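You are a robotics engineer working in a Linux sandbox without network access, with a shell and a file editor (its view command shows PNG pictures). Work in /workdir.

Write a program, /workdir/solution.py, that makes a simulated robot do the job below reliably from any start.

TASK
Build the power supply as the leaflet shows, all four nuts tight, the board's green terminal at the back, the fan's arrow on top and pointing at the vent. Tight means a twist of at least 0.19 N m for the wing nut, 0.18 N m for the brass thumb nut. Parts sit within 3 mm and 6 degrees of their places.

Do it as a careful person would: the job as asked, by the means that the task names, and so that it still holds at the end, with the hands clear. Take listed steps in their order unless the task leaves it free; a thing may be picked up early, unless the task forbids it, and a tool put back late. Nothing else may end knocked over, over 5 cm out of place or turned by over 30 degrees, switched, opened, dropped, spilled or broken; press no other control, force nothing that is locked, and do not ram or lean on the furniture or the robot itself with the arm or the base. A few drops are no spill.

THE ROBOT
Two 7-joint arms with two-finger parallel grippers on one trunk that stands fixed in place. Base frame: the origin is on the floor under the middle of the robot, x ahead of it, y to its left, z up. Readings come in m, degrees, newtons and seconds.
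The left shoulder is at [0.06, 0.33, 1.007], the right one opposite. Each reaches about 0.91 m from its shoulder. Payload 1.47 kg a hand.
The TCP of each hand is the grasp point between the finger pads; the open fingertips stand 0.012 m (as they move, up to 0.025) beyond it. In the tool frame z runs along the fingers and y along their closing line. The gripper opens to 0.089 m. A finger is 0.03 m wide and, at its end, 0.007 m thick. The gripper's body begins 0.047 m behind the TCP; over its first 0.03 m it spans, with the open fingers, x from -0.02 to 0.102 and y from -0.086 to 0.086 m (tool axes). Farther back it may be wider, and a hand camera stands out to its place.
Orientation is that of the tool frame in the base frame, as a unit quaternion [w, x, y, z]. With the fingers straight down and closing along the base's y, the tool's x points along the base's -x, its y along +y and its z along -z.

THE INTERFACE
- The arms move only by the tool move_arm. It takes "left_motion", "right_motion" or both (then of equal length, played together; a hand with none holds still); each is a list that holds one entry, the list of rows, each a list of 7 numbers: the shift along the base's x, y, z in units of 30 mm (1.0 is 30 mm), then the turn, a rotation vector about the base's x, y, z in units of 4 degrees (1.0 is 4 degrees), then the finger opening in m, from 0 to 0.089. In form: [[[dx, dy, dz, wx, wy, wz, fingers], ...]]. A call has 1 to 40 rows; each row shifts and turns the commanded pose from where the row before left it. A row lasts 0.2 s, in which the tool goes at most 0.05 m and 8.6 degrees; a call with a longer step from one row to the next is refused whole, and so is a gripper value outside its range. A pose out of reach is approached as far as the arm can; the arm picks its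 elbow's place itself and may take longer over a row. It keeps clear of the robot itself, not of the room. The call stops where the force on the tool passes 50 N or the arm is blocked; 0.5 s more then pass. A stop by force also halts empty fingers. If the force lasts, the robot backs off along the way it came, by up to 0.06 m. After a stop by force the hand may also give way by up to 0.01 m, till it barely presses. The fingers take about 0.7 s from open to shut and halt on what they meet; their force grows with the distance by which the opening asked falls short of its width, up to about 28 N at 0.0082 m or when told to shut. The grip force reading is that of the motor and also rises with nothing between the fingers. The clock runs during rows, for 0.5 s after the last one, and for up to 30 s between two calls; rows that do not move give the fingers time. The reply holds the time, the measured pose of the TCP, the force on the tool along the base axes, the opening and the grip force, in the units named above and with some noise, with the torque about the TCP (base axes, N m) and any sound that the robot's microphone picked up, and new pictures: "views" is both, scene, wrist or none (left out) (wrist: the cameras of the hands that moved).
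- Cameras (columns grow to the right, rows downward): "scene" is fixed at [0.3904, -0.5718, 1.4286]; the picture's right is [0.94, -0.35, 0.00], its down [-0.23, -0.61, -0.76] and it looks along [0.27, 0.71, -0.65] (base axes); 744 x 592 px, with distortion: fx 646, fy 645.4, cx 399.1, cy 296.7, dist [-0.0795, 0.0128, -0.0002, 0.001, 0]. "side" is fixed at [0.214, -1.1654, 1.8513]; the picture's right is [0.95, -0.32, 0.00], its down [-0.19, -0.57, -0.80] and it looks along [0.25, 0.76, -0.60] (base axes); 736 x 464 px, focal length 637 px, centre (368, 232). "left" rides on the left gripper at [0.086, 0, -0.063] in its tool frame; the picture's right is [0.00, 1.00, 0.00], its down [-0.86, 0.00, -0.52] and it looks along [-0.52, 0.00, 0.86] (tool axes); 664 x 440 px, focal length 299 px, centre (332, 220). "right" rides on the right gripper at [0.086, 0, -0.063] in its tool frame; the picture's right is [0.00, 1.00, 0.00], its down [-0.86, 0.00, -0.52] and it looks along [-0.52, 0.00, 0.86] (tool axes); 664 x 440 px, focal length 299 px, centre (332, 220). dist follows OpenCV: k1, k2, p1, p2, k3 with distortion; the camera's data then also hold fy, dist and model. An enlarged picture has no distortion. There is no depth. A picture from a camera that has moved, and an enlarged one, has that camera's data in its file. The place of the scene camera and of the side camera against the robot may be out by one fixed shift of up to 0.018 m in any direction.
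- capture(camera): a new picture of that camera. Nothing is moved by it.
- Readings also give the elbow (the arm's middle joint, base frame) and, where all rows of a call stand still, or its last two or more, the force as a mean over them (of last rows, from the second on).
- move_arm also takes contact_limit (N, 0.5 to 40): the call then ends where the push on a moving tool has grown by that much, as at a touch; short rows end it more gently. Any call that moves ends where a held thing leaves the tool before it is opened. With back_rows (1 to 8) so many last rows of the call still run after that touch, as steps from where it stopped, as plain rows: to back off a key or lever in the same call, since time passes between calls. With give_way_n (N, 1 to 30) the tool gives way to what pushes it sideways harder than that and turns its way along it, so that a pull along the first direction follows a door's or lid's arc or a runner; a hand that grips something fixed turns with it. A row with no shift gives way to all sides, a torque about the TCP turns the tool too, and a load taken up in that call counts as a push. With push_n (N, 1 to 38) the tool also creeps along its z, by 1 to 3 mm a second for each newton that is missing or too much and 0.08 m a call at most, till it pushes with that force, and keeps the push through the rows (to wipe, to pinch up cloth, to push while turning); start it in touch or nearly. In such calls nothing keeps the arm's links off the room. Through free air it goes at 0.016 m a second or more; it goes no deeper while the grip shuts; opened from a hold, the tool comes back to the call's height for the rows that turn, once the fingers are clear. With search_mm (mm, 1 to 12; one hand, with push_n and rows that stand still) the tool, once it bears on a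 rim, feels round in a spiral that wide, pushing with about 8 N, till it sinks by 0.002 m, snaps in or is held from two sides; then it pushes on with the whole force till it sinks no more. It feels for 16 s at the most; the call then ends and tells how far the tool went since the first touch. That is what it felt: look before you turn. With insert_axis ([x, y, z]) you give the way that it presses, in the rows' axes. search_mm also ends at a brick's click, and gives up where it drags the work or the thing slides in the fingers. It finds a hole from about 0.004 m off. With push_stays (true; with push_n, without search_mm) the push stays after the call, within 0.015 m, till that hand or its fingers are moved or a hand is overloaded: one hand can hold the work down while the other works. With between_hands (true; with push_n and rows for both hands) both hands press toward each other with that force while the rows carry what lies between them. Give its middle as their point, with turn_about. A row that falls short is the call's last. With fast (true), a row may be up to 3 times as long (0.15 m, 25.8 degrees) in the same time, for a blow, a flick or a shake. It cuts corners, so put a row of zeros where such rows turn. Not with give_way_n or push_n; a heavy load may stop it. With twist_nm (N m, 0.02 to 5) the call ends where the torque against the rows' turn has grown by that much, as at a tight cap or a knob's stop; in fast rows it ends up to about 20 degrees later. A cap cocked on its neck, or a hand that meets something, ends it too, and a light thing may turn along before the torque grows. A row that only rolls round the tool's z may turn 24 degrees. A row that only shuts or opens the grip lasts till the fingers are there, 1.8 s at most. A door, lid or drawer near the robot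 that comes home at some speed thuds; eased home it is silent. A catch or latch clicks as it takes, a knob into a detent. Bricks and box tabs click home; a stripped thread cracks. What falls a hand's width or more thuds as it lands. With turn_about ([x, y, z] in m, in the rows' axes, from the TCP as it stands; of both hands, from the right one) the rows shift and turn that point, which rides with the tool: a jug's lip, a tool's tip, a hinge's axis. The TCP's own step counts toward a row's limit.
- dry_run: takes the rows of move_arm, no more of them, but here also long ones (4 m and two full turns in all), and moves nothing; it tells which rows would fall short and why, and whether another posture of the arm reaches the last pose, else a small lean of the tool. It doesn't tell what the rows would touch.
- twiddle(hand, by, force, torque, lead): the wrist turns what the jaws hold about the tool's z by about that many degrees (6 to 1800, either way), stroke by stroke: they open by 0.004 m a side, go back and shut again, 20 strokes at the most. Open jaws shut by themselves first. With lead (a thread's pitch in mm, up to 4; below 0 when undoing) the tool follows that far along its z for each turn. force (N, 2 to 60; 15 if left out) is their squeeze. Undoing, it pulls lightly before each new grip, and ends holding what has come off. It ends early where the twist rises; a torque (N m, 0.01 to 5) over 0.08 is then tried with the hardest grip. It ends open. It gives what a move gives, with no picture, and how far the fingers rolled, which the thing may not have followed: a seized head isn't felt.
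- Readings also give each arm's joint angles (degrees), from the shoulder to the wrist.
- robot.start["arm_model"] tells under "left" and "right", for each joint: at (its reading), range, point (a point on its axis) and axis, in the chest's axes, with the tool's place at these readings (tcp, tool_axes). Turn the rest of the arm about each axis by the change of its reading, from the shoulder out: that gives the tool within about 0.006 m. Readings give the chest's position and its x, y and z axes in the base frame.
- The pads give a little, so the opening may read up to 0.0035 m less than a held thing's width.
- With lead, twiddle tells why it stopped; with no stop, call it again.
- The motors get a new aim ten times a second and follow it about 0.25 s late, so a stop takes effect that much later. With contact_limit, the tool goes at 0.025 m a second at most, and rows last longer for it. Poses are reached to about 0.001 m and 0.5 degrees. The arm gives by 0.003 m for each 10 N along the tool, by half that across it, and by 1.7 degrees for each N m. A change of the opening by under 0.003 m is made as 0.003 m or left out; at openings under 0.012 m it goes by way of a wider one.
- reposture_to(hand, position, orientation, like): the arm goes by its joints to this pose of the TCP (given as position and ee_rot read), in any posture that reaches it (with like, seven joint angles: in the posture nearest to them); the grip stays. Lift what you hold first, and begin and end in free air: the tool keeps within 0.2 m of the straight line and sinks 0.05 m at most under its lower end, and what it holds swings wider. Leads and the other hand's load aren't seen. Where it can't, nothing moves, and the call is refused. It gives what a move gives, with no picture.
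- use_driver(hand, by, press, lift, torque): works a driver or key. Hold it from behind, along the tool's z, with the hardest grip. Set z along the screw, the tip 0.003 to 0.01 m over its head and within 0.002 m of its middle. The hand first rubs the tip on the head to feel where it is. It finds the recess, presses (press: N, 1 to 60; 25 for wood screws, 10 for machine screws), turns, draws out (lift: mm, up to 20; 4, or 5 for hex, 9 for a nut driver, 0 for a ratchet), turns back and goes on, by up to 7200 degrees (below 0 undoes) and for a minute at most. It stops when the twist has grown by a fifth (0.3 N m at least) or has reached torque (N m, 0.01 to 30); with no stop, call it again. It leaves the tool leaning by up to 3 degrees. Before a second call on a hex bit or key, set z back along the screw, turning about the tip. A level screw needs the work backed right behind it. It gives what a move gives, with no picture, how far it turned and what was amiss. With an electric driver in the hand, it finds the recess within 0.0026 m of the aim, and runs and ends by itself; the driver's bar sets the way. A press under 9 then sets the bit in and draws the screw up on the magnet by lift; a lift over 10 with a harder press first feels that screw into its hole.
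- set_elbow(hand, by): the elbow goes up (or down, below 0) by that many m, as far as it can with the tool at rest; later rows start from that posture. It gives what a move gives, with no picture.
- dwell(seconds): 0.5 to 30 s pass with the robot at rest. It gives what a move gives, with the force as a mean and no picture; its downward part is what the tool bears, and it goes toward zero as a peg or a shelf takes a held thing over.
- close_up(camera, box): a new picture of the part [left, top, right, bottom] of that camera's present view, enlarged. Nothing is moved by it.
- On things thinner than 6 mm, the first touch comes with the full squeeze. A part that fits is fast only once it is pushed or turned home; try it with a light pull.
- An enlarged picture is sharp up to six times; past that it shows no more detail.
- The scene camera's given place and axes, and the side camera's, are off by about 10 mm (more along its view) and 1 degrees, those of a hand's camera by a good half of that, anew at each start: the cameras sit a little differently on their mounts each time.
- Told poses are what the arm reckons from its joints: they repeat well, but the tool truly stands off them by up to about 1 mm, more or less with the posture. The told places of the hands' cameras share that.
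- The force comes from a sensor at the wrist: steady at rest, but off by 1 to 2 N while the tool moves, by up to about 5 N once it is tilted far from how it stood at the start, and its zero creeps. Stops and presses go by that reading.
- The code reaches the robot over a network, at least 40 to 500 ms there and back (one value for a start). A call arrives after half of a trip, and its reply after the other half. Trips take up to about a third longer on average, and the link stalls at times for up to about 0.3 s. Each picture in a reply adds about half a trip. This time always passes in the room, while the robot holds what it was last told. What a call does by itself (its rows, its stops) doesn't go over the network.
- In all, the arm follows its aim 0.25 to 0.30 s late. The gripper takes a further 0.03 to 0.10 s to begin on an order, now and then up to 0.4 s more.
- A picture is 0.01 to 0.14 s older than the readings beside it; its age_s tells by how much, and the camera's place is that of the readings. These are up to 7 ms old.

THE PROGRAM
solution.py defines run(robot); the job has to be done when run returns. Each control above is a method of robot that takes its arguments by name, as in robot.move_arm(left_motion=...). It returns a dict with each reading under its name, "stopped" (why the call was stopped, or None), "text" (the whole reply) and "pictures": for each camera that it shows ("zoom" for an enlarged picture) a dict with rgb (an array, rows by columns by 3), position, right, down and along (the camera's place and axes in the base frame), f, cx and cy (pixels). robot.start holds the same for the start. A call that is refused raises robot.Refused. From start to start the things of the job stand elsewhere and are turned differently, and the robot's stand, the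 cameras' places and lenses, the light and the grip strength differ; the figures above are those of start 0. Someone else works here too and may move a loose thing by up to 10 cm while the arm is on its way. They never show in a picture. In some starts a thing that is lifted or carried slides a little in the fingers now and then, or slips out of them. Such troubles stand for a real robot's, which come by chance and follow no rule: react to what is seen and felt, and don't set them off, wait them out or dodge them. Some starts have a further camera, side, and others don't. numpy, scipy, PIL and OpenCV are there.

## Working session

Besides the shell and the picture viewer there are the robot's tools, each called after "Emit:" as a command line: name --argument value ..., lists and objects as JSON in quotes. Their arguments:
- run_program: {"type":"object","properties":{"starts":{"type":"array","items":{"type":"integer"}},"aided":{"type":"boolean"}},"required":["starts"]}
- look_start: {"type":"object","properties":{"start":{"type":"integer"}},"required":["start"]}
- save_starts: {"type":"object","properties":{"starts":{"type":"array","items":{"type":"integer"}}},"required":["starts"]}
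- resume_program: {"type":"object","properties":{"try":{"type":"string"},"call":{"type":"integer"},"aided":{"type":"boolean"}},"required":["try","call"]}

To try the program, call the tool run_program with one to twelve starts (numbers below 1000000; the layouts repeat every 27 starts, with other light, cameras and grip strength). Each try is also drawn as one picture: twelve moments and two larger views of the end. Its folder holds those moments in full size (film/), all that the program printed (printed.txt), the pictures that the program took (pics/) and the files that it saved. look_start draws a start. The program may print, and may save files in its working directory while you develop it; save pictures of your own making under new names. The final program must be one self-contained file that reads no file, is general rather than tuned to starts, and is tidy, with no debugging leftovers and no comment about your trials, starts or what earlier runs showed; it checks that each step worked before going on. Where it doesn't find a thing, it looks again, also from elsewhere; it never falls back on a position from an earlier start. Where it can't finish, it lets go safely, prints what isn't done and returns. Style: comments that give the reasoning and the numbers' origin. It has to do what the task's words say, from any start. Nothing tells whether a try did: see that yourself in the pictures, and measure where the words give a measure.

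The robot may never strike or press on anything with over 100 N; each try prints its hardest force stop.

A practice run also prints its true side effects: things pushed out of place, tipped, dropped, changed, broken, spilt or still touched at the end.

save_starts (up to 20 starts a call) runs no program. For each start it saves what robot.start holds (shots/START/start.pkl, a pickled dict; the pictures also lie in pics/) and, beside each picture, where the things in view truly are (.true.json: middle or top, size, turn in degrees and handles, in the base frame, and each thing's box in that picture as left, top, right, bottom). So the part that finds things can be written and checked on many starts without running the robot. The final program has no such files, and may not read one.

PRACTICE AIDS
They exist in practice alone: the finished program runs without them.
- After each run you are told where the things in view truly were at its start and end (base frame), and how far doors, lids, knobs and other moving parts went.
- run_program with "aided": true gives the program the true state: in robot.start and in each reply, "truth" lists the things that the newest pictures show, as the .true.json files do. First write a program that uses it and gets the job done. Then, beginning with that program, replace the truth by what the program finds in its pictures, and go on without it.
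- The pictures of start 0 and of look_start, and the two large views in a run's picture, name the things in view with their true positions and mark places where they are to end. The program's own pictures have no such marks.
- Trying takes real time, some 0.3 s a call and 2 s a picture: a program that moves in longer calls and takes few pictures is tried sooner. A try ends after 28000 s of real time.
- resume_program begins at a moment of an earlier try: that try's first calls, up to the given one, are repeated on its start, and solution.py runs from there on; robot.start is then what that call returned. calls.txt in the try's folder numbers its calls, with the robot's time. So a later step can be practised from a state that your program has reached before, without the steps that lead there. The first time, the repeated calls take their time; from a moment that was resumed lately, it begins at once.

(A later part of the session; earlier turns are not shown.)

```bash
cd /workdir; python3 -c "
import json,glob
for i in list(range(31))+[54,55]:
    th={}
    for f in sorted(glob.glob(f'shots/{i}/pics/*.true.json')):
        for t in json.load(open(f))['things']:
            th[(t['name'],tuple(t.get('centre',t.get('top',[]))))]=t
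    print(i,len(th))
    s=''
    for k in sorted(th):
        t=th[k]
        n=''.join(w[0] for w in t['name'].split())
        c=k[1]
        s+=f\"{n}({c[0]*1000:.0f},{c[1]*1000:.0f},{c[2]*1000:.0f};y{t['yaw']:.0f}\"+(f\" T{t['tilt']}\" if t['tilt'] else '')+') '
        extra=set(t)-{'name','centre','size','yaw','tilt','foot_top_z','box'}
        if extra: s+=str(extra)
    print('   ',s)
"

```

```text
0 16
    btn(542,10,759;y118) btn(555,-58,759;y-3) cf(852,-191,777;y79 T14) ns(548,-141,759;y-112) ns(556,-186,759;y16) ns(662,-250,759;y39) ns(676,-206,759;y-12) rb(732,-146,780;y-88) rt(741,262,768;y4) rt(782,483,765;y-32 T19) rp(571,379,764;y-88) rp(574,279,764;y-88) scd(661,382,764;y-88) scd(664,282,764;y-88) wn(534,210,759;y-118 T90) wn(593,101,759;y-81 T90) 
1 16
    btn(472,-254,752;y-96 T90) btn(480,-181,752;y88 T90) cf(697,-372,782;y108) ns(505,-300,759;y-27) ns(523,24,759;y167) ns(558,-215,759;y-14) ns(593,-305,759;y-81) rb(699,-296,780;y-94) rt(635,343,763;y-39 T16) rt(797,331,764;y-86 T16) rp(581,143,764;y-94) rp(587,242,764;y-94) scd(671,137,764;y-94) scd(677,237,764;y-94) wn(511,-35,759;y-10 T90) wn(559,-9,759;y-112 T90) 
2 16
    btn(439,-49,747;y51) btn(516,-123,759;y-136) cf(708,-344,782;y158) ns(452,-363,747;y146) ns(541,-178,759;y135) ns(664,-293,759;y33) ns(768,-320,759;y-146) rb(677,-214,780;y-87) rt(589,410,765;y27 T18) rt(728,208,768;y-118) rp(501,306,764;y-87) rp(507,207,764;y-87) scd(591,312,764;y-87) scd(597,212,764;y-87) wn(453,115,759;y-106 T90) wn(519,136,759;y130 T90) 
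3 16
    btn(539,87,759;y126) btn(601,67,759;y8) cf(867,-195,750;y-101 T90) ns(502,-134,747;y-177) ns(519,-69,759;y9) ns(554,-62,759;y48) ns(567,212,759;y127) rb(729,-105,780;y-90) rt(795,520,765;y-93 T20) rt(806,313,768;y-46) rp(586,326,764;y-90) rp(586,426,764;y-90) scd(676,325,764;y-90) scd(676,425,764;y-90) wn(503,193,749;y-176 T76) wn(602,168,759;y83 T90) 
4 16
    btn(546,107,759;y-68) btn(560,-56,759;y42) cf(821,-191,782;y29) ns(560,217,759;y112) ns(627,55,759;y4) ns(643,-185,759;y129) ns(828,89,759;y-144) rb(753,-77,780;y-85) rt(675,551,764;y65 T16) rt(805,397,768;y173) rp(566,440,764;y-85) rp(574,340,764;y-85) scd(656,447,764;y-85) scd(664,347,764;y-85) wn(510,202,749;y55 T70) wn(606,184,759;y-31 T90) 
5 16
    btn(543,94,759;y-50) btn(544,27,759;y-169) cf(764,-240,782;y69) ns(568,-133,759;y139) ns(613,-271,759;y-86) ns(658,-90,759;y68) ns(834,-193,759;y-106) rb(766,-88,780;y-86) rt(754,362,768;y91) rt(806,480,768;y-113) rp(584,430,764;y-86) rp(591,330,764;y-86) scd(674,436,764;y-86) scd(681,337,764;y-86) wn(518,282,749;y80 T76) wn(522,143,748;y48 T80) 
6 16
    btn(574,200,759;y-145) btn(575,110,759;y-173) cf(789,4,782;y153) ns(502,225,759;y-158) ns(504,51,746;y-79 T90) ns(667,-35,759;y-50) ns(681,-98,759;y166) rb(734,74,780;y-77) rt(679,516,768;y95) rt(718,636,765;y-171 T20) rp(478,560,764;y-77) rp(499,463,764;y-77) scd(566,580,764;y-77) scd(587,482,764;y-77) wn(459,367,759;y21 T90) wn(493,300,759;y-67 T90) 
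7 16
    btn(431,198,752;y-75 T90) btn(512,121,759;y108) cf(754,22,782;y162) ns(548,-40,759;y169) ns(621,60,759;y-155) ns(723,-104,747;y0) ns(796,126,746;y113 T90) rb(695,87,780;y-75) rt(501,670,768;y75) rt(626,514,768;y-75) rp(422,564,764;y-75) rp(447,467,764;y-75) scd(509,587,764;y-75) scd(534,490,764;y-75) wn(431,379,759;y-71 T90) wn(487,293,759;y3 T90) 
8 16
    btn(513,-162,759;y-172) btn(558,-59,759;y-76) cf(666,-382,782;y31) ns(436,-375,747;y-58 T180) ns(510,-384,759;y131) ns(576,-125,759;y41) ns(790,-25,759;y95) rb(691,-230,780;y-92) rt(521,400,766;y-1 T22) rt(771,345,768;y169) rp(561,205,764;y-92) rp(565,305,764;y-92) scd(651,202,764;y-92) scd(655,302,764;y-92) wn(503,32,759;y-96 T90) wn(576,101,759;y116 T90) 
9 16
    btn(433,-142,747;y-50) btn(482,-27,759;y137) cf(632,-328,782;y-30) ns(462,-344,759;y61) ns(482,-219,759;y41) ns(491,-139,759;y-37) ns(627,-381,759;y-171) rb(665,-207,780;y-88) rt(555,421,764;y58 T17) rt(693,224,768;y-88) rp(505,319,764;y-88) rp(508,219,764;y-88) scd(595,321,764;y-88) scd(598,221,764;y-88) wn(432,112,750;y-11 T95) wn(502,58,761;y2) 
10 16
    btn(434,12,751;y-66 T51) btn(493,-7,759;y-46) cf(652,-358,750;y104 T90) ns(502,-240,759;y-114) ns(507,-85,759;y-49) ns(563,-103,759;y-65) ns(691,-224,759;y1) rb(667,-125,780;y-87) rt(495,498,764;y104 T16) rt(580,498,765;y-97 T19) rp(490,395,764;y-87) rp(496,296,764;y-87) scd(580,401,764;y-87) scd(586,301,764;y-87) wn(425,120,747;y96 T90) wn(432,223,759;y39 T90) 
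11 16
    btn(450,-152,759;y-17) btn(543,-44,759;y-144) cf(583,-318,782;y59) ns(471,-368,759;y60) ns(477,91,759;y169) ns(537,-92,759;y152) ns(743,-238,747;y-154) rb(640,-225,780;y-99) rt(777,175,768;y-135) rt(784,277,768;y-171) rp(562,222,764;y-99) rp(577,321,764;y-99) scd(651,208,764;y-99) scd(666,307,764;y-99) wn(499,123,759;y126 T90) wn(528,65,761;y-9) 
12 16
    btn(446,136,759;y-14) btn(494,98,759;y6) cf(736,-108,782;y176) ns(463,-98,759;y100) ns(512,-261,747;y167 T180) ns(580,-194,759;y172) ns(729,166,759;y102) rb(662,-29,780;y-84) rt(643,522,768;y72) rt(657,403,768;y-84) rp(463,483,764;y-84) rp(473,384,764;y-84) scd(553,492,764;y-84) scd(563,393,764;y-84) wn(398,314,747;y-115 T90) wn(458,249,759;y-21 T90) 
13 16
    btn(603,132,759;y154) btn(654,71,759;y-167) cf(872,-27,782;y-162) ns(504,208,747;y-71) ns(543,148,759;y-173) ns(702,-177,746;y7 T90) ns(820,-124,747;y-133) rb(778,65,780;y-75) rt(672,612,768;y67) rt(708,491,768;y-75) rp(503,541,764;y-75) rp(529,444,764;y-75) scd(591,563,764;y-75) scd(616,467,764;y-75) wn(493,344,759;y-161 T90) wn(559,287,761;y15) 
14 16
    btn(511,119,759;y-61) btn(516,-12,759;y162) cf(734,-149,782;y63) ns(463,104,747;y-95) ns(491,-98,759;y-112) ns(563,107,759;y53) ns(626,-140,759;y43) rb(702,-55,780;y-85) rt(701,377,768;y-85) rt(751,547,765;y0 T19) rp(507,459,764;y-85) rp(517,359,764;y-85) scd(597,467,764;y-85) scd(606,368,764;y-85) wn(523,235,759;y78 T90) wn(536,299,759;y88 T90) 
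15 16
    btn(468,164,751;y-10 T51) btn(503,123,759;y80) cf(704,1,782;y-47) ns(516,-9,747;y41) ns(645,-7,759;y-175) ns(755,33,759;y31) ns(783,-49,759;y19) rb(722,86,780;y-75) rt(616,628,768;y47) rt(649,497,768;y68) rp(445,560,764;y-75) rp(471,464,764;y-75) scd(532,584,764;y-75) scd(558,487,764;y-75) wn(422,355,749;y81 T73) wn(483,310,759;y159 T90) 
16 16
    btn(442,106,759;y-89) btn(486,26,759;y-7) cf(735,-160,782;y74) ns(589,-187,759;y155) ns(645,-160,759;y-22) ns(674,-144,759;y-66) ns(789,-82,746;y-72 T90) rb(676,-40,780;y-83) rt(667,569,768;y-106) rt(696,411,768;y-23) rp(463,466,764;y-83) rp(476,367,764;y-83) scd(552,478,764;y-83) scd(565,379,764;y-83) wn(412,251,750;y-158 T94) wn(445,218,759;y-178 T90) 
17 16
    btn(500,-37,752;y-80 T90) btn(531,63,759;y8) cf(805,-225,782;y93) ns(498,18,747;y-91) ns(513,-122,747;y-75) ns(645,-201,759;y52) ns(650,-104,759;y124) rb(737,-85,780;y-82) rt(608,505,768;y96) rt(708,352,768;y-31) rp(517,419,764;y-82) rp(531,320,764;y-82) scd(606,432,764;y-82) scd(620,333,764;y-82) wn(493,262,759;y-19 T90) wn(546,173,759;y105 T90) 
18 16
    btn(538,-210,759;y-108) btn(550,-87,759;y50) cf(711,-455,782;y-171) ns(539,4,759;y129) ns(544,-139,759;y135) ns(600,-395,759;y-45) ns(615,-324,759;y-39) rb(737,-284,780;y-92) rt(706,350,764;y130 T16) rt(850,224,768;y-148) rp(610,152,764;y-92) rp(615,252,764;y-92) scd(700,148,764;y-92) scd(705,248,764;y-92) wn(594,-8,761;y-2) wn(595,92,759;y141 T90) 
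19 16
    btn(477,32,752;y-89 T90) btn(567,-72,759;y92) cf(758,-235,782;y6) ns(478,-212,747;y159 T180) ns(617,-259,759;y20) ns(638,-95,759;y106) ns(700,-298,759;y4) rb(724,-136,780;y-85) rt(717,442,768;y104) rt(735,310,768;y21) rp(529,378,764;y-85) rp(539,278,764;y-85) scd(619,386,764;y-85) scd(628,287,764;y-85) wn(491,112,759;y33 T90) wn(577,179,759;y-81 T90) 
20 16
    btn(393,-317,759;y179) btn(393,-209,751;y76 T50) cf(587,-530,782;y-75) ns(372,-549,746;y-15 T90) ns(450,-124,759;y-174) ns(500,-464,759;y-64) ns(576,-459,759;y36) rb(585,-392,780;y-102) rt(721,225,764;y-64 T16) rt(756,85,768;y25) rp(533,59,764;y-102) rp(554,157,764;y-102) scd(621,40,764;y-102) scd(642,138,764;y-102) wn(435,-32,749;y25 T73) wn(463,-87,759;y145 T90) 
21 16
    btn(535,83,759;y-76) btn(591,-27,759;y-79) cf(830,-86,782;y105) ns(520,-244,747;y98 T180) ns(554,-113,759;y159) ns(632,-39,759;y-41) ns(829,-34,747;y-6) rb(726,-45,780;y-76) rt(626,581,764;y-60 T16) rt(661,416,768;y103) rp(459,435,764;y-76) rp(483,338,764;y-76) scd(546,456,764;y-76) scd(570,359,764;y-76) wn(450,208,759;y-82 T90) wn(470,265,759;y13 T90) 
22 16
    btn(528,49,759;y168) btn(552,7,759;y-74) cf(825,-139,782;y10) ns(593,-124,759;y0) ns(598,-231,759;y-170) ns(692,-220,759;y171) ns(759,-194,759;y-170) rb(754,-34,780;y-75) rt(688,552,768;y-6) rt(692,419,768;y49) rp(481,443,764;y-75) rp(506,346,764;y-75) scd(568,465,764;y-75) scd(593,368,764;y-75) wn(492,264,759;y-2 T90) wn(551,207,759;y16 T90) 
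23 16
    btn(439,-144,759;y-175) btn(506,-141,759;y25) cf(729,-366,750;y145 T90) ns(408,-316,759;y148) ns(550,-397,759;y-87) ns(639,-475,759;y-92) ns(650,-384,759;y-115) rb(603,-294,780;y-102) rt(688,327,765;y-10 T19) rt(821,231,765;y-61 T19) rp(548,156,764;y-102) rp(568,254,764;y-102) scd(636,138,764;y-102) scd(656,236,764;y-102) wn(484,10,759;y170 T90) wn(489,72,759;y-1 T90) 
24 16
    btn(521,-174,759;y-82) btn(614,-126,759;y150) cf(712,-345,782;y98) ns(529,6,747;y9) ns(549,-363,759;y89) ns(588,-69,759;y142) ns(752,-417,747;y-132) rb(730,-219,780;y-96) rt(621,409,768;y139) rt(875,328,768;y-127) rp(632,224,764;y-96) rp(643,323,764;y-96) scd(722,214,764;y-96) scd(733,314,764;y-96) wn(548,69,759;y-76 T90) wn(611,121,761;y-6) 
25 16
    btn(493,-185,759;y-112) btn(507,-133,759;y-146) cf(688,-377,782;y44) ns(471,-361,759;y16) ns(501,-89,759;y175) ns(554,-145,759;y29) ns(595,-483,747;y37) rb(668,-293,780;y-98) rt(775,112,768;y117) rt(824,207,768;y105) rp(584,153,764;y-98) rp(598,252,764;y-98) scd(674,140,764;y-98) scd(688,239,764;y-98) wn(500,-9,758;y55 T118) wn(516,51,759;y84 T90) 
26 16
    btn(435,-188,759;y99) btn(464,-21,759;y-177) cf(720,-361,779;y99 T19) ns(440,-132,759;y8) ns(500,-124,759;y95) ns(576,-356,759;y141) ns(659,-390,759;y153) rb(629,-261,780;y-103) rt(790,341,766;y-170 T22) rt(815,169,768;y170) rp(582,190,764;y-103) rp(603,288,764;y-103) scd(669,170,764;y-103) scd(691,268,764;y-103) wn(487,135,751;y-58 T120) wn(521,55,759;y-79 T90) 
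27 16
    btn(542,10,759;y118) btn(555,-58,759;y-3) cf(852,-191,777;y79 T14) ns(548,-141,759;y-112) ns(556,-186,759;y16) ns(662,-250,759;y39) ns(676,-206,759;y-12) rb(732,-146,780;y-88) rt(741,262,768;y4) rt(782,483,765;y-32 T19) rp(571,379,764;y-88) rp(574,279,764;y-88) scd(661,382,764;y-88) scd(664,282,764;y-88) wn(534,210,759;y-118 T90) wn(593,101,759;y-81 T90) 
28 16
    btn(472,-254,752;y-96 T90) btn(480,-181,752;y88 T90) cf(697,-372,782;y108) ns(505,-300,759;y-27) ns(523,24,759;y167) ns(558,-215,759;y-14) ns(593,-305,759;y-81) rb(699,-296,780;y-94) rt(635,343,763;y-39 T16) rt(797,331,764;y-86 T16) rp(581,143,764;y-94) rp(587,242,764;y-94) scd(671,137,764;y-94) scd(677,237,764;y-94) wn(511,-35,759;y-10 T90) wn(559,-9,759;y-112 T90) 
29 16
    btn(439,-49,747;y51) btn(516,-123,759;y-136) cf(708,-344,782;y158) ns(452,-363,747;y146) ns(541,-178,759;y135) ns(664,-293,759;y33) ns(768,-320,759;y-146) rb(677,-214,780;y-87) rt(589,410,765;y27 T18) rt(728,208,768;y-118) rp(501,306,764;y-87) rp(507,207,764;y-87) scd(591,312,764;y-87) scd(597,212,764;y-87) wn(453,115,759;y-106 T90) wn(519,136,759;y130 T90) 
30 16
    btn(539,87,759;y126) btn(601,67,759;y8) cf(867,-195,750;y-101 T90) ns(502,-134,747;y-177) ns(519,-69,759;y9) ns(554,-62,759;y48) ns(567,212,759;y127) rb(729,-105,780;y-90) rt(795,520,765;y-93 T20) rt(806,313,768;y-46) rp(586,326,764;y-90) rp(586,426,764;y-90) scd(676,325,764;y-90) scd(676,425,764;y-90) wn(503,193,749;y-176 T76) wn(602,168,759;y83 T90) 
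54 16
    btn(542,10,759;y118) btn(555,-58,759;y-3) cf(852,-191,777;y79 T14) ns(548,-141,759;y-112) ns(556,-186,759;y16) ns(662,-250,759;y39) ns(676,-206,759;y-12) rb(732,-146,780;y-88) rt(741,262,768;y4) rt(782,483,765;y-32 T19) rp(571,379,764;y-88) rp(574,279,764;y-88) scd(661,382,764;y-88) scd(664,282,764;y-88) wn(534,210,759;y-118 T90) wn(593,101,759;y-81 T90) 
55 16
    btn(472,-254,752;y-96 T90) btn(480,-181,752;y88 T90) cf(697,-372,782;y108) ns(505,-300,759;y-27) ns(523,24,759;y167) ns(558,-215,759;y-14) ns(593,-305,759;y-81) rb(699,-296,780;y-94) rt(635,343,763;y-39 T16) rt(797,331,764;y-86 T16) rp(581,143,764;y-94) rp(587,242,764;y-94) scd(671,137,764;y-94) scd(677,237,764;y-94) wn(511,-35,759;y-10 T90) wn(559,-9,759;y-112 T90) 
```

```bash
cd /workdir; cat > solution.py <<'EOF'
import numpy as np
def run(robot):
    for box in ([495,90,744,290],[560,200,744,400],[500,190,660,340],[590,280,744,420]):
        r=robot.close_up(camera='scene',box=box)
        print(r['text']); print({k:(v if k!='rgb' else v.shape) for k,v in r['pictures']['zoom'].items()})
    r=robot.move_arm(right_motion=[[[1.5,0.5,0,0,0,0,0.089]]*8],views='none')
    print(r['text'])
    r=robot.capture(camera='right')
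    print(r['text'])
    r=robot.close_up(camera='right',box=[220,170,440,330])
    print({k:(v if k!='rgb' else v.shape) for k,v in r['pictures']['zoom'].items()})
    print(robot.start.keys())
    print(robot.start.get('truth'))
    print([x for x in dir(robot)])
EOF
```

```text
(no output)
```

Emit:
run_program --starts '[0]' --aided true

```text
start 0: the program ran to its end; ended at 4 s after 7 calls; force stops 0; side effects: none; picture: runs/003_start0/film.png
truly, at the start (base frame, m): rubber pad middle [0.574, 0.279, 0.764], turned -88.0 degrees; ring transformer middle [0.741, 0.262, 0.768], turned 4.0 degrees; steel clamp disc middle [0.664, 0.282, 0.764], turned -88.0 degrees; rubber pad middle [0.571, 0.379, 0.764], turned -88.0 degrees; ring transformer middle [0.782, 0.483, 0.765], turned -32.0 degrees; steel clamp disc middle [0.661, 0.382, 0.764], turned -88.0 degrees; nylon spacer middle [0.548, -0.141, 0.759], turned -112.0 degrees; nylon spacer middle [0.676, -0.206, 0.759], turned -12.0 degrees; nylon spacer middle [0.556, -0.186, 0.759], turned 16.0 degrees; nylon spacer middle [0.662, -0.25, 0.759], turned 39.0 degrees; rectifier board middle [0.732, -0.146, 0.78], turned -88.0 degrees; cooling fan middle [0.852, -0.191, 0.777], turned 79.0 degrees; wing nut middle [0.534, 0.21, 0.759], turned -118.0 degrees; wing nut middle [0.593, 0.101, 0.759], turned -81.0 degrees; brass thumb nut middle [0.542, 0.01, 0.759], turned 118.0 degrees; brass thumb nut middle [0.555, -0.058, 0.759], turned -3.0 degrees
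truly, at the end (base frame, m): rubber pad middle [0.574, 0.279, 0.764], turned -88.0 degrees; ring transformer middle [0.741, 0.262, 0.768], turned 4.0 degrees; steel clamp disc middle [0.664, 0.282, 0.764], turned -88.0 degrees; rubber pad middle [0.571, 0.379, 0.764], turned -88.0 degrees; ring transformer middle [0.782, 0.483, 0.765], turned -32.0 degrees; steel clamp disc middle [0.661, 0.382, 0.764], turned -88.0 degrees; nylon spacer middle [0.548, -0.141, 0.759], turned -112.0 degrees; nylon spacer middle [0.676, -0.206, 0.759], turned -12.0 degrees; nylon spacer middle [0.556, -0.186, 0.759], turned 16.0 degrees; nylon spacer middle [0.662, -0.25, 0.759], turned 39.0 degrees; rectifier board middle [0.732, -0.146, 0.78], turned -88.0 degrees; cooling fan middle [0.852, -0.191, 0.777], turned 79.0 degrees; wing nut middle [0.534, 0.21, 0.759], turned -118.0 degrees; wing nut middle [0.593, 0.101, 0.759], turned -81.0 degrees; brass thumb nut middle [0.542, 0.01, 0.759], turned 118.0 degrees; brass thumb nut middle [0.555, -0.058, 0.759], turned -3.0 degrees
disc', 'centre': [0.664, 0.282, 0.764], 'size': [0.048, 0.048, 0.002], 'yaw': -88.0, 'tilt': 0, 'foot_top_z': [0.763, 0.765]}, {'name': 'rubber pad', 'centre': [0.571, 0.379, 0.764], 'size': [0.056, 0.056, 0.003], 'yaw': -88.0, 'tilt': 0, 'foot_top_z': [0.763, 0.766]}, {'name': 'ring transformer', 'centre': [0.782, 0.483, 0.765], 'size': [0.06, 0.06, 0.032], 'yaw': -32.0, 'tilt': 19, 'foot_top_z': [0.736, 0.793]}, {'name': 'steel clamp disc', 'centre': [0.661, 0.382, 0.764], 'size': [0.048, 0.048, 0.002], 'yaw': -88.0, 'tilt': 0, 'foot_top_z': [0.763, 0.765]}, {'name': 'nylon spacer', 'centre': [0.548, -0.141, 0.759], 'size': [0.014, 0.014, 0.014], 'yaw': -112.0, 'tilt': 0, 'foot_top_z': [0.752, 0.766]}, {'name':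 'nylon spacer', 'centre': [0.676, -0.206, 0.759], 'size': [0.014, 0.014, 0.014], 'yaw': -12.0, 'tilt': 0, 'foot_top_z': [0.752, 0.766]}, {'name': 'nylon spacer', 'centre': [0.556, -0.186, 0.759], 'size': [0.014, 0.014, 0.014], 'yaw': 16.0, 'tilt': 0, 'foot_top_z': [0.752, 0.766]}, {'name': 'nylon spacer', 'centre': [0.662, -0.25, 0.759], 'size': [0.014, 0.014, 0.014], 'yaw': 39.0, 'tilt': 0, 'foot_top_z': [0.752, 0.766]}, {'name': 'rectifier board', 'centre': [0.732, -0.146, 0.78], 'size': [0.07, 0.11, 0.032], 'yaw': -88.0, 'tilt': 0, 'foot_top_z': [0.764, 0.796]}, {'name': 'cooling fan', 'centre': [0.852, -0.191, 0.777], 'size': [0.02, 0.06, 0.06], 'yaw': 79.0, 'tilt': 14, 'foot_top_z': [0.74, 0.814]}, {'name': 'wing nut', 'centre': [0.534, 0.21, 0.759], 'size': [0.036, 0.014, 0.018], 'yaw': -118.0, 'tilt': 90, 'foot_top_z': [0.747, 0.771]}, {'name': 'wing nut', 'centre': [0.593, 0.101, 0.759], 'size': [0.036, 0.014, 0.018], 'yaw': -81.0, 'tilt': 90, 'foot_top_z': [0.747, 0.771]}, {'name': 'brass thumb nut', 'centre': [0.542, 0.01, 0.759], 'size': [0.024, 0.024, 0.014], 'yaw': 118.0, 'tilt': 0, 'foot_top_z': [0.752, 0.766]}, {'name': 'brass thumb nut', 'centre': [0.555, -0.058, 0.759], 'size': [0.024, 0.024, 0.014], 'yaw': -3.0, 'tilt': 0, 'foot_top_z': [0.752, 0.766]}]
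['Refused', '__class__', '__copy__', '__deepcopy__', '__delattr__', '__dict__', '__dir__', '__doc__', '__eq__', '__firstlineno__', '__format__', '__ge__', '__getattr__', '__getattribute__', '__getstate__', '__gt__', '__hash__', '__init__', '__init_subclass__', '__le__', '__lt__', '__module__', '__ne__', '__new__', '__reduce__', '__reduce_ex__', '__repr__', '__setattr__', '__sizeof__', '__static_attributes__', '__str__', '__subclasshook__', '__weakref__', '_answer', '_n', 'start']
```

```bash
cd /workdir; ls -R runs/003_start0; cat runs/003_start0/calls.txt; cut -c1-400 runs/003_start0/printed.txt | head -90; cat runs/003_start0/pics/*zoom.json
```

```text
runs/003_start0:
calls.txt
film
film.png
pics
printed.txt
solution.py

runs/003_start0/film:
00_0s.png
01_0s.png
02_0s.png
03_0s.png
04_0s.png
05_0s.png
06_4s.png
07_4s.png
08_4s.png
09_4s.png
10_4s.png
11_4s.png

runs/003_start0/pics:
000_left.json
000_left.png
000_right.json
000_right.png
000_scene.json
000_scene.png
000_side.json
000_side.png
001_zoom.json
001_zoom.png
002_zoom.json
002_zoom.png
003_zoom.json
003_zoom.png
004_zoom.json
004_zoom.png
006_right.json
006_right.png
007_zoom.json
007_zoom.png
1 0.2 s close_up
2 0.5 s close_up
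3 0.9 s close_up
4 1.2 s close_up
5 3.6 s move_arm
6 3.8 s capture
7 4.1 s close_up
2.86 times; it has an f, cx and cy of its own
{'position': array([ 0.3904, -0.5718,  1.4286]), 'right': array([ 0.935 , -0.3547,  0.    ]), 'down': array([-0.2316, -0.6106, -0.7573]), 'along': array([ 0.2686,  0.7081, -0.6531]), 'f': 1846.9, 'cx': -272.8, 'cy': 609.1, 'age_s': 0.049, 'rgb': (590, 744, 3)}
2.88 times; it has an f, cx and cy of its own
{'position': array([ 0.3904, -0.5718,  1.4286]), 'right': array([ 0.935 , -0.3547,  0.    ]), 'down': array([-0.2316, -0.6106, -0.7573]), 'along': array([ 0.2686,  0.7081, -0.6531]), 'f': 1859.2, 'cx': -368.6, 'cy': 285.1, 'age_s': 0.035, 'rgb': (590, 744, 3)}
3.88 times; it has an f, cx and cy of its own
{'position': array([ 0.3904, -0.5718,  1.4286]), 'right': array([ 0.935 , -0.3547,  0.    ]), 'down': array([-0.2316, -0.6106, -0.7573]), 'along': array([ 0.2686,  0.7081, -0.6531]), 'f': 2504.7, 'cx': -336.9, 'cy': 419.8, 'age_s': 0.048, 'rgb': (590, 744, 3)}
4.11 times; it has an f, cx and cy of its own
{'position': array([ 0.3904, -0.5718,  1.4286]), 'right': array([ 0.935 , -0.3547,  0.    ]), 'down': array([-0.2316, -0.6106, -0.7573]), 'along': array([ 0.2686,  0.7081, -0.6531]), 'f': 2654.7, 'cx': -748.7, 'cy': 69.8, 'age_s': 0.034, 'rgb': (590, 744, 3)}
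time_s: 3.6
left_position: [0.4151, 0.2055, 1.0499]
left_ee_rot: [0.0, -0.002, 1.0, 0.0]
left_ft_force: [-0.3, 0.0, 0.1]
left_torque: [0.0, -0.04, 0.0]
left_gripper_width: 0.0887
left_gripper_force: 0.0
left_joint angles: [71.2, -28.5, -41.4, 122.6, -18.7, 80.2, -143.1]
left_elbow: [0.0591, 0.4408, 1.2831]
right_position: [0.6127, -0.0297, 1.1007]
right_ee_rot: [0.001, 0.0, 1.0, 0.001]
right_ft_force: [-0.1, -0.2, 0.2]
right_torque: [0.04, -0.01, 0.01]
right_gripper_width: 0.0887
right_gripper_force: 0.2
right_joint angles: [32.7, 47.6, -16.5, 24.9, 12.8, 108.2, -154.6]
right_elbow: [0.2791, -0.208, 1.168]
right hand out of reach, approached as far as the arm can: row 6 (row 6: the arm is stretched; short by 0.036 m and 0.0 degrees)
right joints allow a turn about the tool's z of: [330.0, -20.0]
chest position: [-0.0, -0.0, 1.007]
chest axes: [[1.0, 0.0, 0.0], [0.0, 1.0, 0.0], [0.0, 0.0, 1.0]]
taken
{'position': array([ 0.5264, -0.0281,  1.1632]), 'right': array([-0.001 ,  1.    ,  0.0012]), 'down': array([8.559e-01, 2.000e-04, 5.171e-01]), 'along': array([ 0.5171,  0.0015, -0.8559]), 'f': 822.2, 'cx': 337.5, 'cy': 137.5, 'age_s': 0.038, 'rgb': (440, 664, 3)}
dict_keys(['stopped', 'text', 'time_s', 'left_position', 'left_ee_rot', 'left_ft_force', 'left_torque', 'left_gripper_width', 'left_gripper_force', 'left_joint angles', 'left_elbow', 'right_position', 'right_ee_rot', 'right_ft_force', 'right_torque', 'right_gripper_width', 'right_gripper_force', 'right_joint angles', 'right_elbow', 'chest position', 'chest axes', 'truth', 'pictures', 'arm_model'])
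[{'name': 'rubber pad', 'centre': [0.574, 0.279, 0.764], 'size': [0.056, 0.056, 0.003], 'yaw': -88.0, 'tilt': 0, 'foot_top_z': [0.763, 0.766]}, {'name': 'ring transformer', 'centre': [0.741, 0.262, 0.768], 'size': [0.06, 0.06, 0.032], 'yaw': 4.0, 'tilt': 0, 'foot_top_z': [0.752, 0.784]}, {'name': 'steel clamp disc', 'centre': [0.664, 0.282, 0.764], 'size': [0.048, 0.048, 0.002], 'yaw': -88.0, 'til
['Refused', '__class__', '__copy__', '__deepcopy__', '__delattr__', '__dict__', '__dir__', '__doc__', '__eq__', '__firstlineno__', '__format__', '__ge__', '__getattr__', '__getattribute__', '__getstate__', '__gt__', '__hash__', '__init__', '__init_subclass__', '__le__', '__lt__', '__module__', '__ne__', '__new__', '__reduce__', '__reduce_ex__', '__repr__', '__setattr__', '__sizeof__', '__static_at
{"position": [0.3904, -0.5718, 1.4286], "right": [0.935, -0.3547, 0.0], "down": [-0.2316, -0.6106, -0.7573], "along": [0.2686, 0.7081, -0.6531], "f": 1846.9, "cx": -272.8, "cy": 609.1, "age_s": 0.049}{"position": [0.3904, -0.5718, 1.4286], "right": [0.935, -0.3547, 0.0], "down": [-0.2316, -0.6106, -0.7573], "along": [0.2686, 0.7081, -0.6531], "f": 1859.2, "cx": -368.6, "cy": 285.1, "age_s": 0.035}{"position": [0.3904, -0.5718, 1.4286], "right": [0.935, -0.3547, 0.0], "down": [-0.2316, -0.6106, -0.7573], "along": [0.2686, 0.7081, -0.6531], "f": 2504.7, "cx": -336.9, "cy": 419.8, "age_s": 0.048}{"position": [0.3904, -0.5718, 1.4286], "right": [0.935, -0.3547, 0.0], "down": [-0.2316, -0.6106, -0.7573], "along": [0.2686, 0.7081, -0.6531], "f": 2654.7, "cx": -748.7, "cy": 69.8, "age_s": 0.034}{"position": [0.5264, -0.0281, 1.1632], "right": [-0.001, 1.0, 0.0012], "down": [0.8559, 0.0002, 0.5171], "along": [0.5171, 0.0015, -0.8559], "f": 822.2, "cx": 337.5, "cy": 137.5, "age_s": 0.038}
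```

View /workdir/runs/003_start0/film.png

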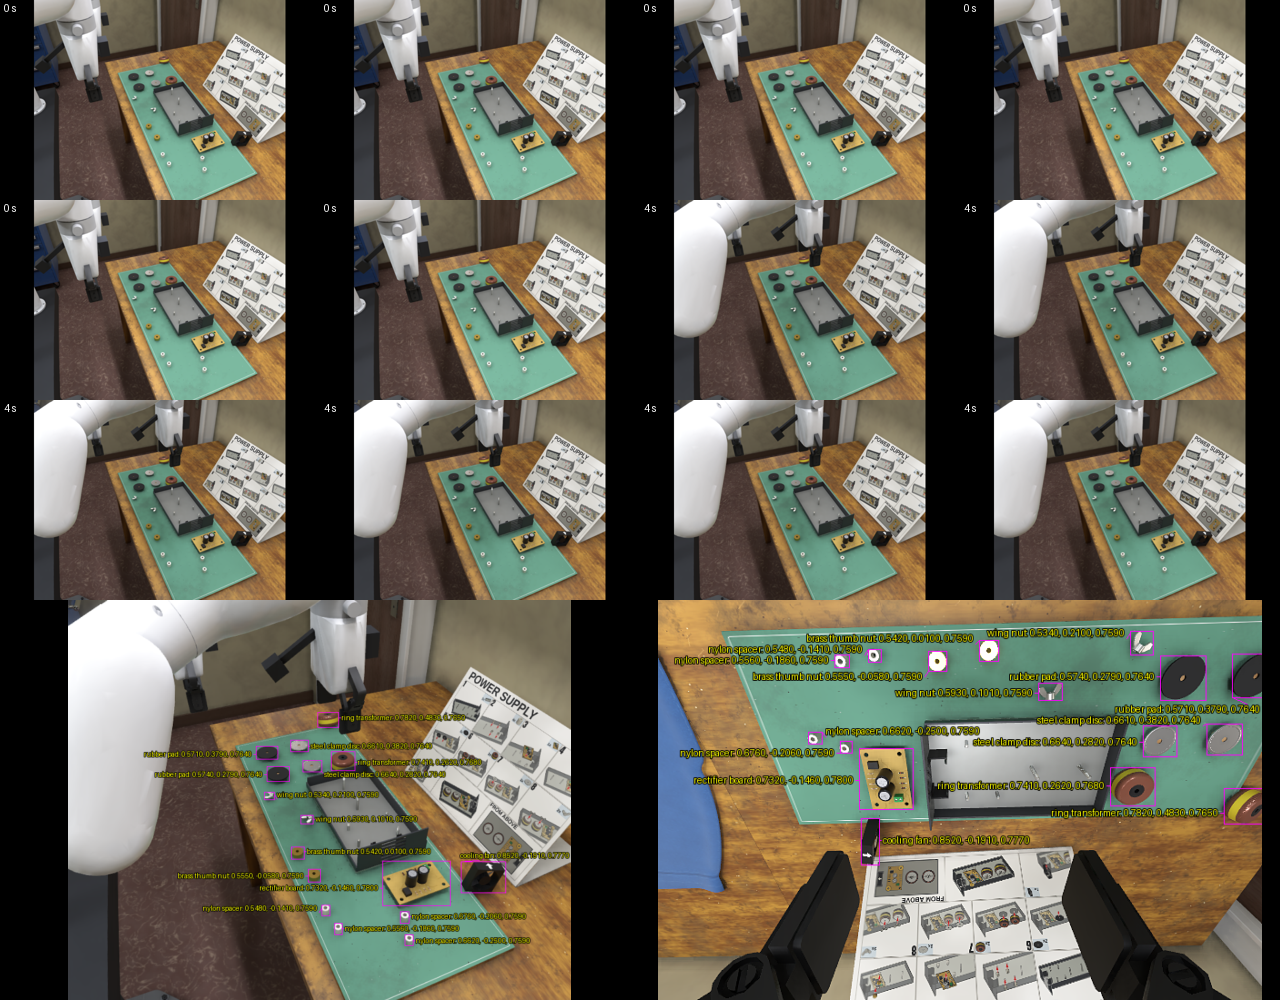

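View /workdir/runs/003_start0/pics/001_zoom.png

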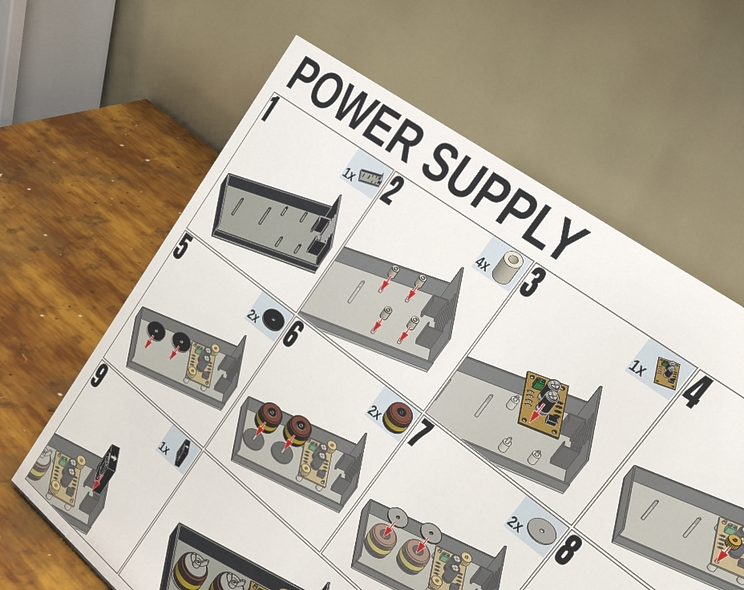

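View /workdir/runs/003_start0/pics/007_zoom.png

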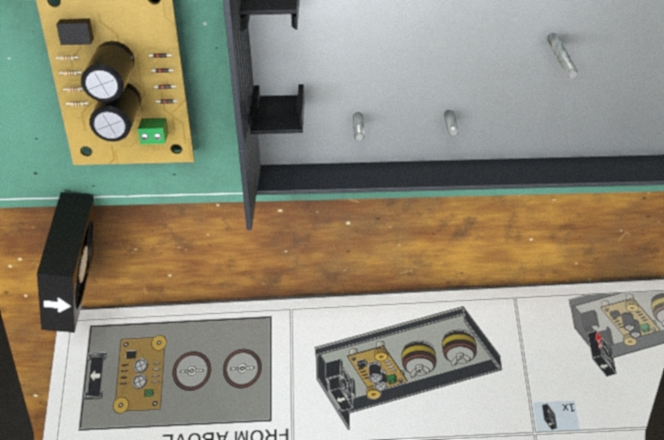

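```bash
cd /workdir; cat > solution.py <<'EOF'
import numpy as np
from scipy.spatial.transform import Rotation as Ro
def proj(p,X):
    d=np.array(X)-p['position']; z=d@p['along']
    return p['cx']+p['f']*(d@p['right'])/z, p['cy']+p['f']*(d@p['down'])/z
def run(robot):
    r=robot.move_arm(right_motion=[[[1.0,0.6,-0.4,0,-0.6,0,0.089]]*8],views='wrist')
    print(r['text'])
    for v in (190,260,330):
        for u in (200,300,400):
            r=robot.close_up(camera='right',box=[u,v,u+130,v+86])
    r=robot.move_arm(right_motion=[[[0.0,0.0,-0.3,0,0.6,0,0.089]]*8],views='wrist')
    p=r['pictures']['right']
    for X in ([0.732,-0.146,0.78],[0.593,0.101,0.759],[0.542,0.01,0.759],[0.676,-0.206,0.759],[0.852,-0.191,0.777],[0.741,0.262,0.768],[0.664,0.282,0.764],[0.574,0.279,0.764],[0.72,-0.05,0.76],[0.72,0.12,0.76]):
        u,v=proj(p,X)
        print(u,v)
        try: robot.close_up(camera='right',box=[int(u-60),int(v-40),int(u+60),int(v+40)])
        except robot.Refused as e: print(e)
EOF
```

```text
(no output)
```

Emit:
run_program --starts '[0]'

```text
start 0: the program ran to its end; ended at 13 s after 21 calls; force stops 0; side effects: none; picture: runs/004_start0/film.png
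truly, at the start (base frame, m): rubber pad middle [0.574, 0.279, 0.764], turned -88.0 degrees; ring transformer middle [0.741, 0.262, 0.768], turned 4.0 degrees; steel clamp disc middle [0.664, 0.282, 0.764], turned -88.0 degrees; rubber pad middle [0.571, 0.379, 0.764], turned -88.0 degrees; ring transformer middle [0.782, 0.483, 0.765], turned -32.0 degrees; steel clamp disc middle [0.661, 0.382, 0.764], turned -88.0 degrees; nylon spacer middle [0.548, -0.141, 0.759], turned -112.0 degrees; nylon spacer middle [0.676, -0.206, 0.759], turned -12.0 degrees; nylon spacer middle [0.556, -0.186, 0.759], turned 16.0 degrees; nylon spacer middle [0.662, -0.25, 0.759], turned 39.0 degrees; rectifier board middle [0.732, -0.146, 0.78], turned -88.0 degrees; cooling fan middle [0.852, -0.191, 0.777], turned 79.0 degrees; wing nut middle [0.534, 0.21, 0.759], turned -118.0 degrees; wing nut middle [0.593, 0.101, 0.759], turned -81.0 degrees; brass thumb nut middle [0.542, 0.01, 0.759], turned 118.0 degrees; brass thumb nut middle [0.555, -0.058, 0.759], turned -3.0 degrees
truly, at the end (base frame, m): rubber pad middle [0.574, 0.279, 0.764], turned -88.0 degrees; ring transformer middle [0.741, 0.262, 0.768], turned 4.0 degrees; steel clamp disc middle [0.664, 0.282, 0.764], turned -88.0 degrees; rubber pad middle [0.571, 0.379, 0.764], turned -88.0 degrees; ring transformer middle [0.782, 0.483, 0.765], turned -32.0 degrees; steel clamp disc middle [0.661, 0.382, 0.764], turned -88.0 degrees; nylon spacer middle [0.548, -0.141, 0.759], turned -112.0 degrees; nylon spacer middle [0.676, -0.206, 0.759], turned -12.0 degrees; nylon spacer middle [0.556, -0.186, 0.759], turned 16.0 degrees; nylon spacer middle [0.662, -0.25, 0.759], turned 39.0 degrees; rectifier board middle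 [0.732, -0.146, 0.78], turned -88.0 degrees; cooling fan middle [0.852, -0.191, 0.777], turned 79.0 degrees; wing nut middle [0.534, 0.21, 0.759], turned -118.0 degrees; wing nut middle [0.593, 0.101, 0.759], turned -81.0 degrees; brass thumb nut middle [0.542, 0.01, 0.759], turned 118.0 degrees; brass thumb nut middle [0.555, -0.058, 0.759], turned -3.0 degrees
time_s: 3.1
left_position: [0.4151, 0.2054, 1.0499]
left_ee_rot: [0.0, -0.002, 1.0, 0.0]
left_ft_force: [-0.2, -0.2, -0.4]
left_torque: [0.04, -0.02, 0.0]
left_gripper_width: 0.0887
left_gripper_force: 0.0
left_joint angles: [71.2, -28.4, -41.4, 122.6, -18.6, 80.2, -143.1]
left_elbow: [0.0589, 0.4401, 1.283]
right_position: [0.6166, 0.0358, 1.0064]
right_ee_rot: [0.166, 0.001, 0.986, 0.003]
right_ft_force: [-0.1, 0.1, 0.3]
right_torque: [-0.03, 0.01, -0.02]
right_gripper_width: 0.0887
right_gripper_force: 0.2
right_joint angles: [48.0, 26.8, -15.0, 81.1, -4.8, 57.2, -142.3]
right_elbow: [0.1891, -0.207, 1.246]
right joints allow a turn about the tool's z of: [350.0, -40.0]
chest position: [-0.0, -0.0, 1.007]
chest axes: [[1.0, 0.0, 0.0], [0.0, 1.0, 0.0], [0.0, 0.0, 1.0]]
142.37415340597227 283.7655419938149
413.1537344404433 131.63170779883137
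292.7849288911368 58.295404275999374
70.0221751895354 223.10503620996494
139.05065981859636 358.22240792055186
553.761432259237 280.52548201697084
605.8949866151713 212.52263836365
665 is not a number from 0 to 664
658.9232014873903 106.62487909368919
718 is not a number from 0 to 664
245.1984834492972 260.4802912587723
414.9656370825117 259.8101076603848
```

```bash
cd /workdir; mkdir -p dev; cat > dev/mont.py <<'EOF'
import sys,cv2,numpy as np,os
def mont(files,cols,out,w=None,rot=False,label=True):
    ims=[cv2.imread(f) if isinstance(f,str) else f for f in files]
    h0,w0=ims[0].shape[:2]
    w=w or w0; h=int(h0*w/w0)
    o=[]
    for f,im in zip(files,ims):
        im=cv2.resize(im,(w,h),interpolation=cv2.INTER_AREA if w<im.shape[1] else cv2.INTER_CUBIC)
        if rot: im=im[::-1,::-1].copy()
        if label and isinstance(f,str): cv2.putText(im,os.path.basename(f)[:-4],(4,16),0,0.55,(0,0,255),2)
        o.append(im)
    while len(o)%cols: o.append(np.zeros_like(o[0]))
    cv2.imwrite(out,np.vstack([np.hstack(o[i:i+cols]) for i in range(0,len(o),cols)]))
if __name__=='__main__':
    out,cols,w=sys.argv[1],int(sys.argv[2]),int(sys.argv[3])
    mont(sys.argv[4:],abs(cols),out,w,rot=cols<0)
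EOF
ls runs/004_start0/pics/*png; P=runs/004_start0/pics; python3 dev/mont.py /tmp/a.png -3 664 $(ls $P/00[2-9]_zoom.png $P/010_zoom.png | sort -r); python3 dev/mont.py /tmp/b.png 3 664 $P/011_right.png $P/01[2-9]_zoom.png $P/02*_zoom.png
```

```text
runs/004_start0/pics/000_left.png
runs/004_start0/pics/000_right.png
runs/004_start0/pics/000_scene.png
runs/004_start0/pics/000_side.png
runs/004_start0/pics/001_right.png
runs/004_start0/pics/002_zoom.png
runs/004_start0/pics/003_zoom.png
runs/004_start0/pics/004_zoom.png
runs/004_start0/pics/005_zoom.png
runs/004_start0/pics/006_zoom.png
runs/004_start0/pics/007_zoom.png
runs/004_start0/pics/009_zoom.png
runs/004_start0/pics/010_zoom.png
runs/004_start0/pics/011_zoom.png
runs/004_start0/pics/012_right.png
runs/004_start0/pics/013_zoom.png
runs/004_start0/pics/014_zoom.png
runs/004_start0/pics/015_zoom.png
runs/004_start0/pics/017_zoom.png
runs/004_start0/pics/018_zoom.png
runs/004_start0/pics/019_zoom.png
runs/004_start0/pics/020_zoom.png
runs/004_start0/pics/021_zoom.png[ WARN:0@0.012] global loadsave.cpp:275 findDecoder imread_('runs/004_start0/pics/011_right.png'): can't open/read file: check file path/integrity
Traceback (most recent call last):
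  File "/workdir/dev/mont.py", line 16, in <module>
    mont(sys.argv[4:],abs(cols),out,w,rot=cols<0)
    ~~~~^^^^^^^^^^^^^^^^^^^^^^^^^^^^^^^^^^^^^^^^^
  File "/workdir/dev/mont.py", line 4, in mont
    h0,w0=ims[0].shape[:2]
          ^^^^^^^^^^^^
AttributeError: 'NoneType' object has no attribute 'shape'
```

View /tmp/a.png

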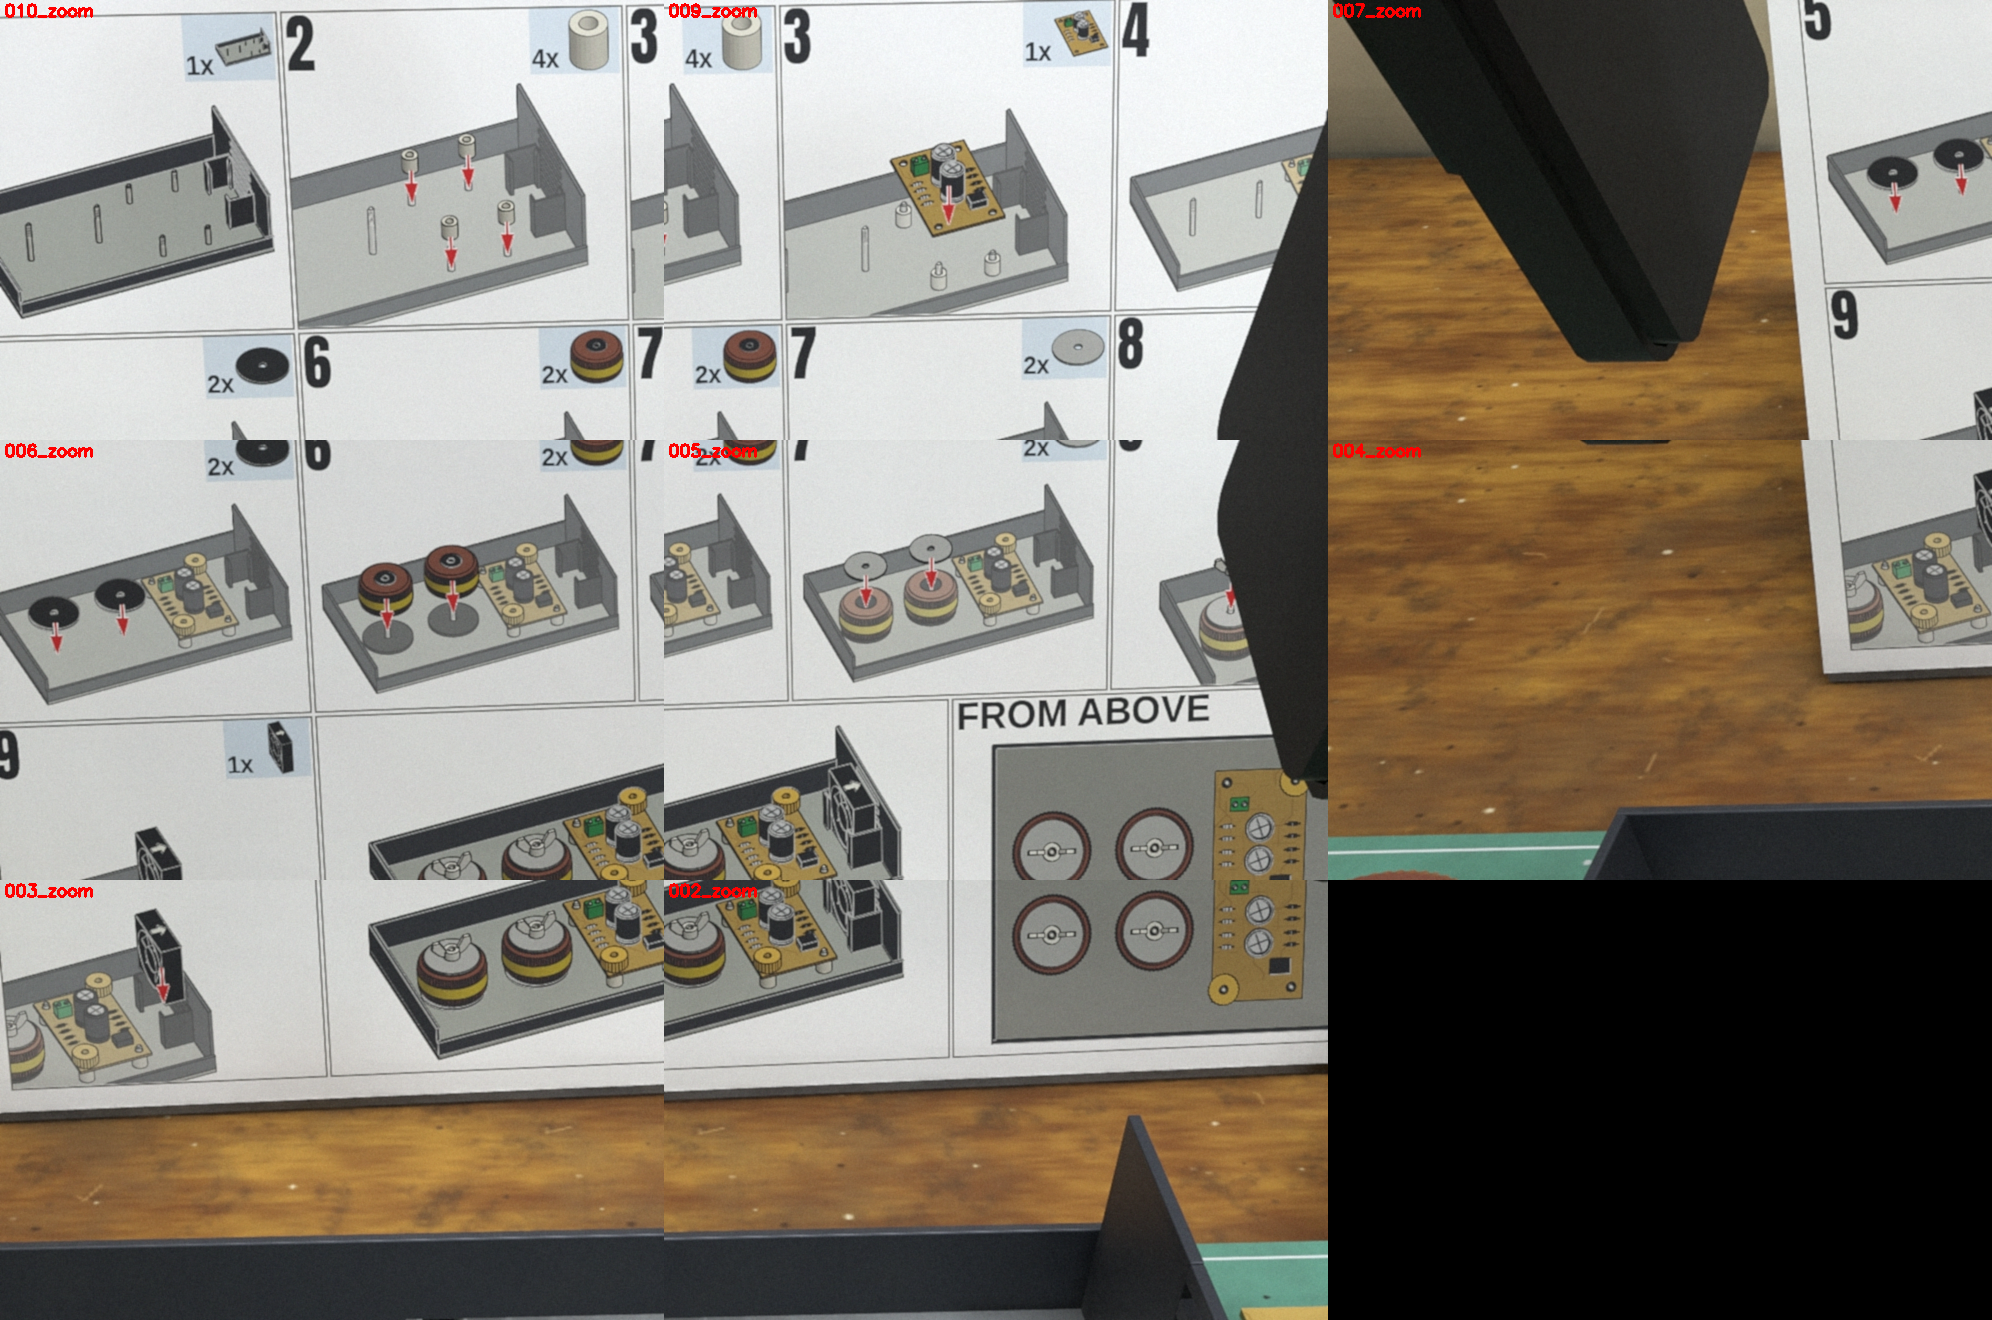

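View /tmp/b.png

```text
The path /tmp/b.png does not exist. Please provide a valid path.
```

```bash
cd /workdir; P=runs/004_start0/pics; python3 dev/mont.py /tmp/b.png 3 664 $P/012_right.png $P/01[3-9]_zoom.png $P/02*_zoom.png
```

```text
(no output)
```

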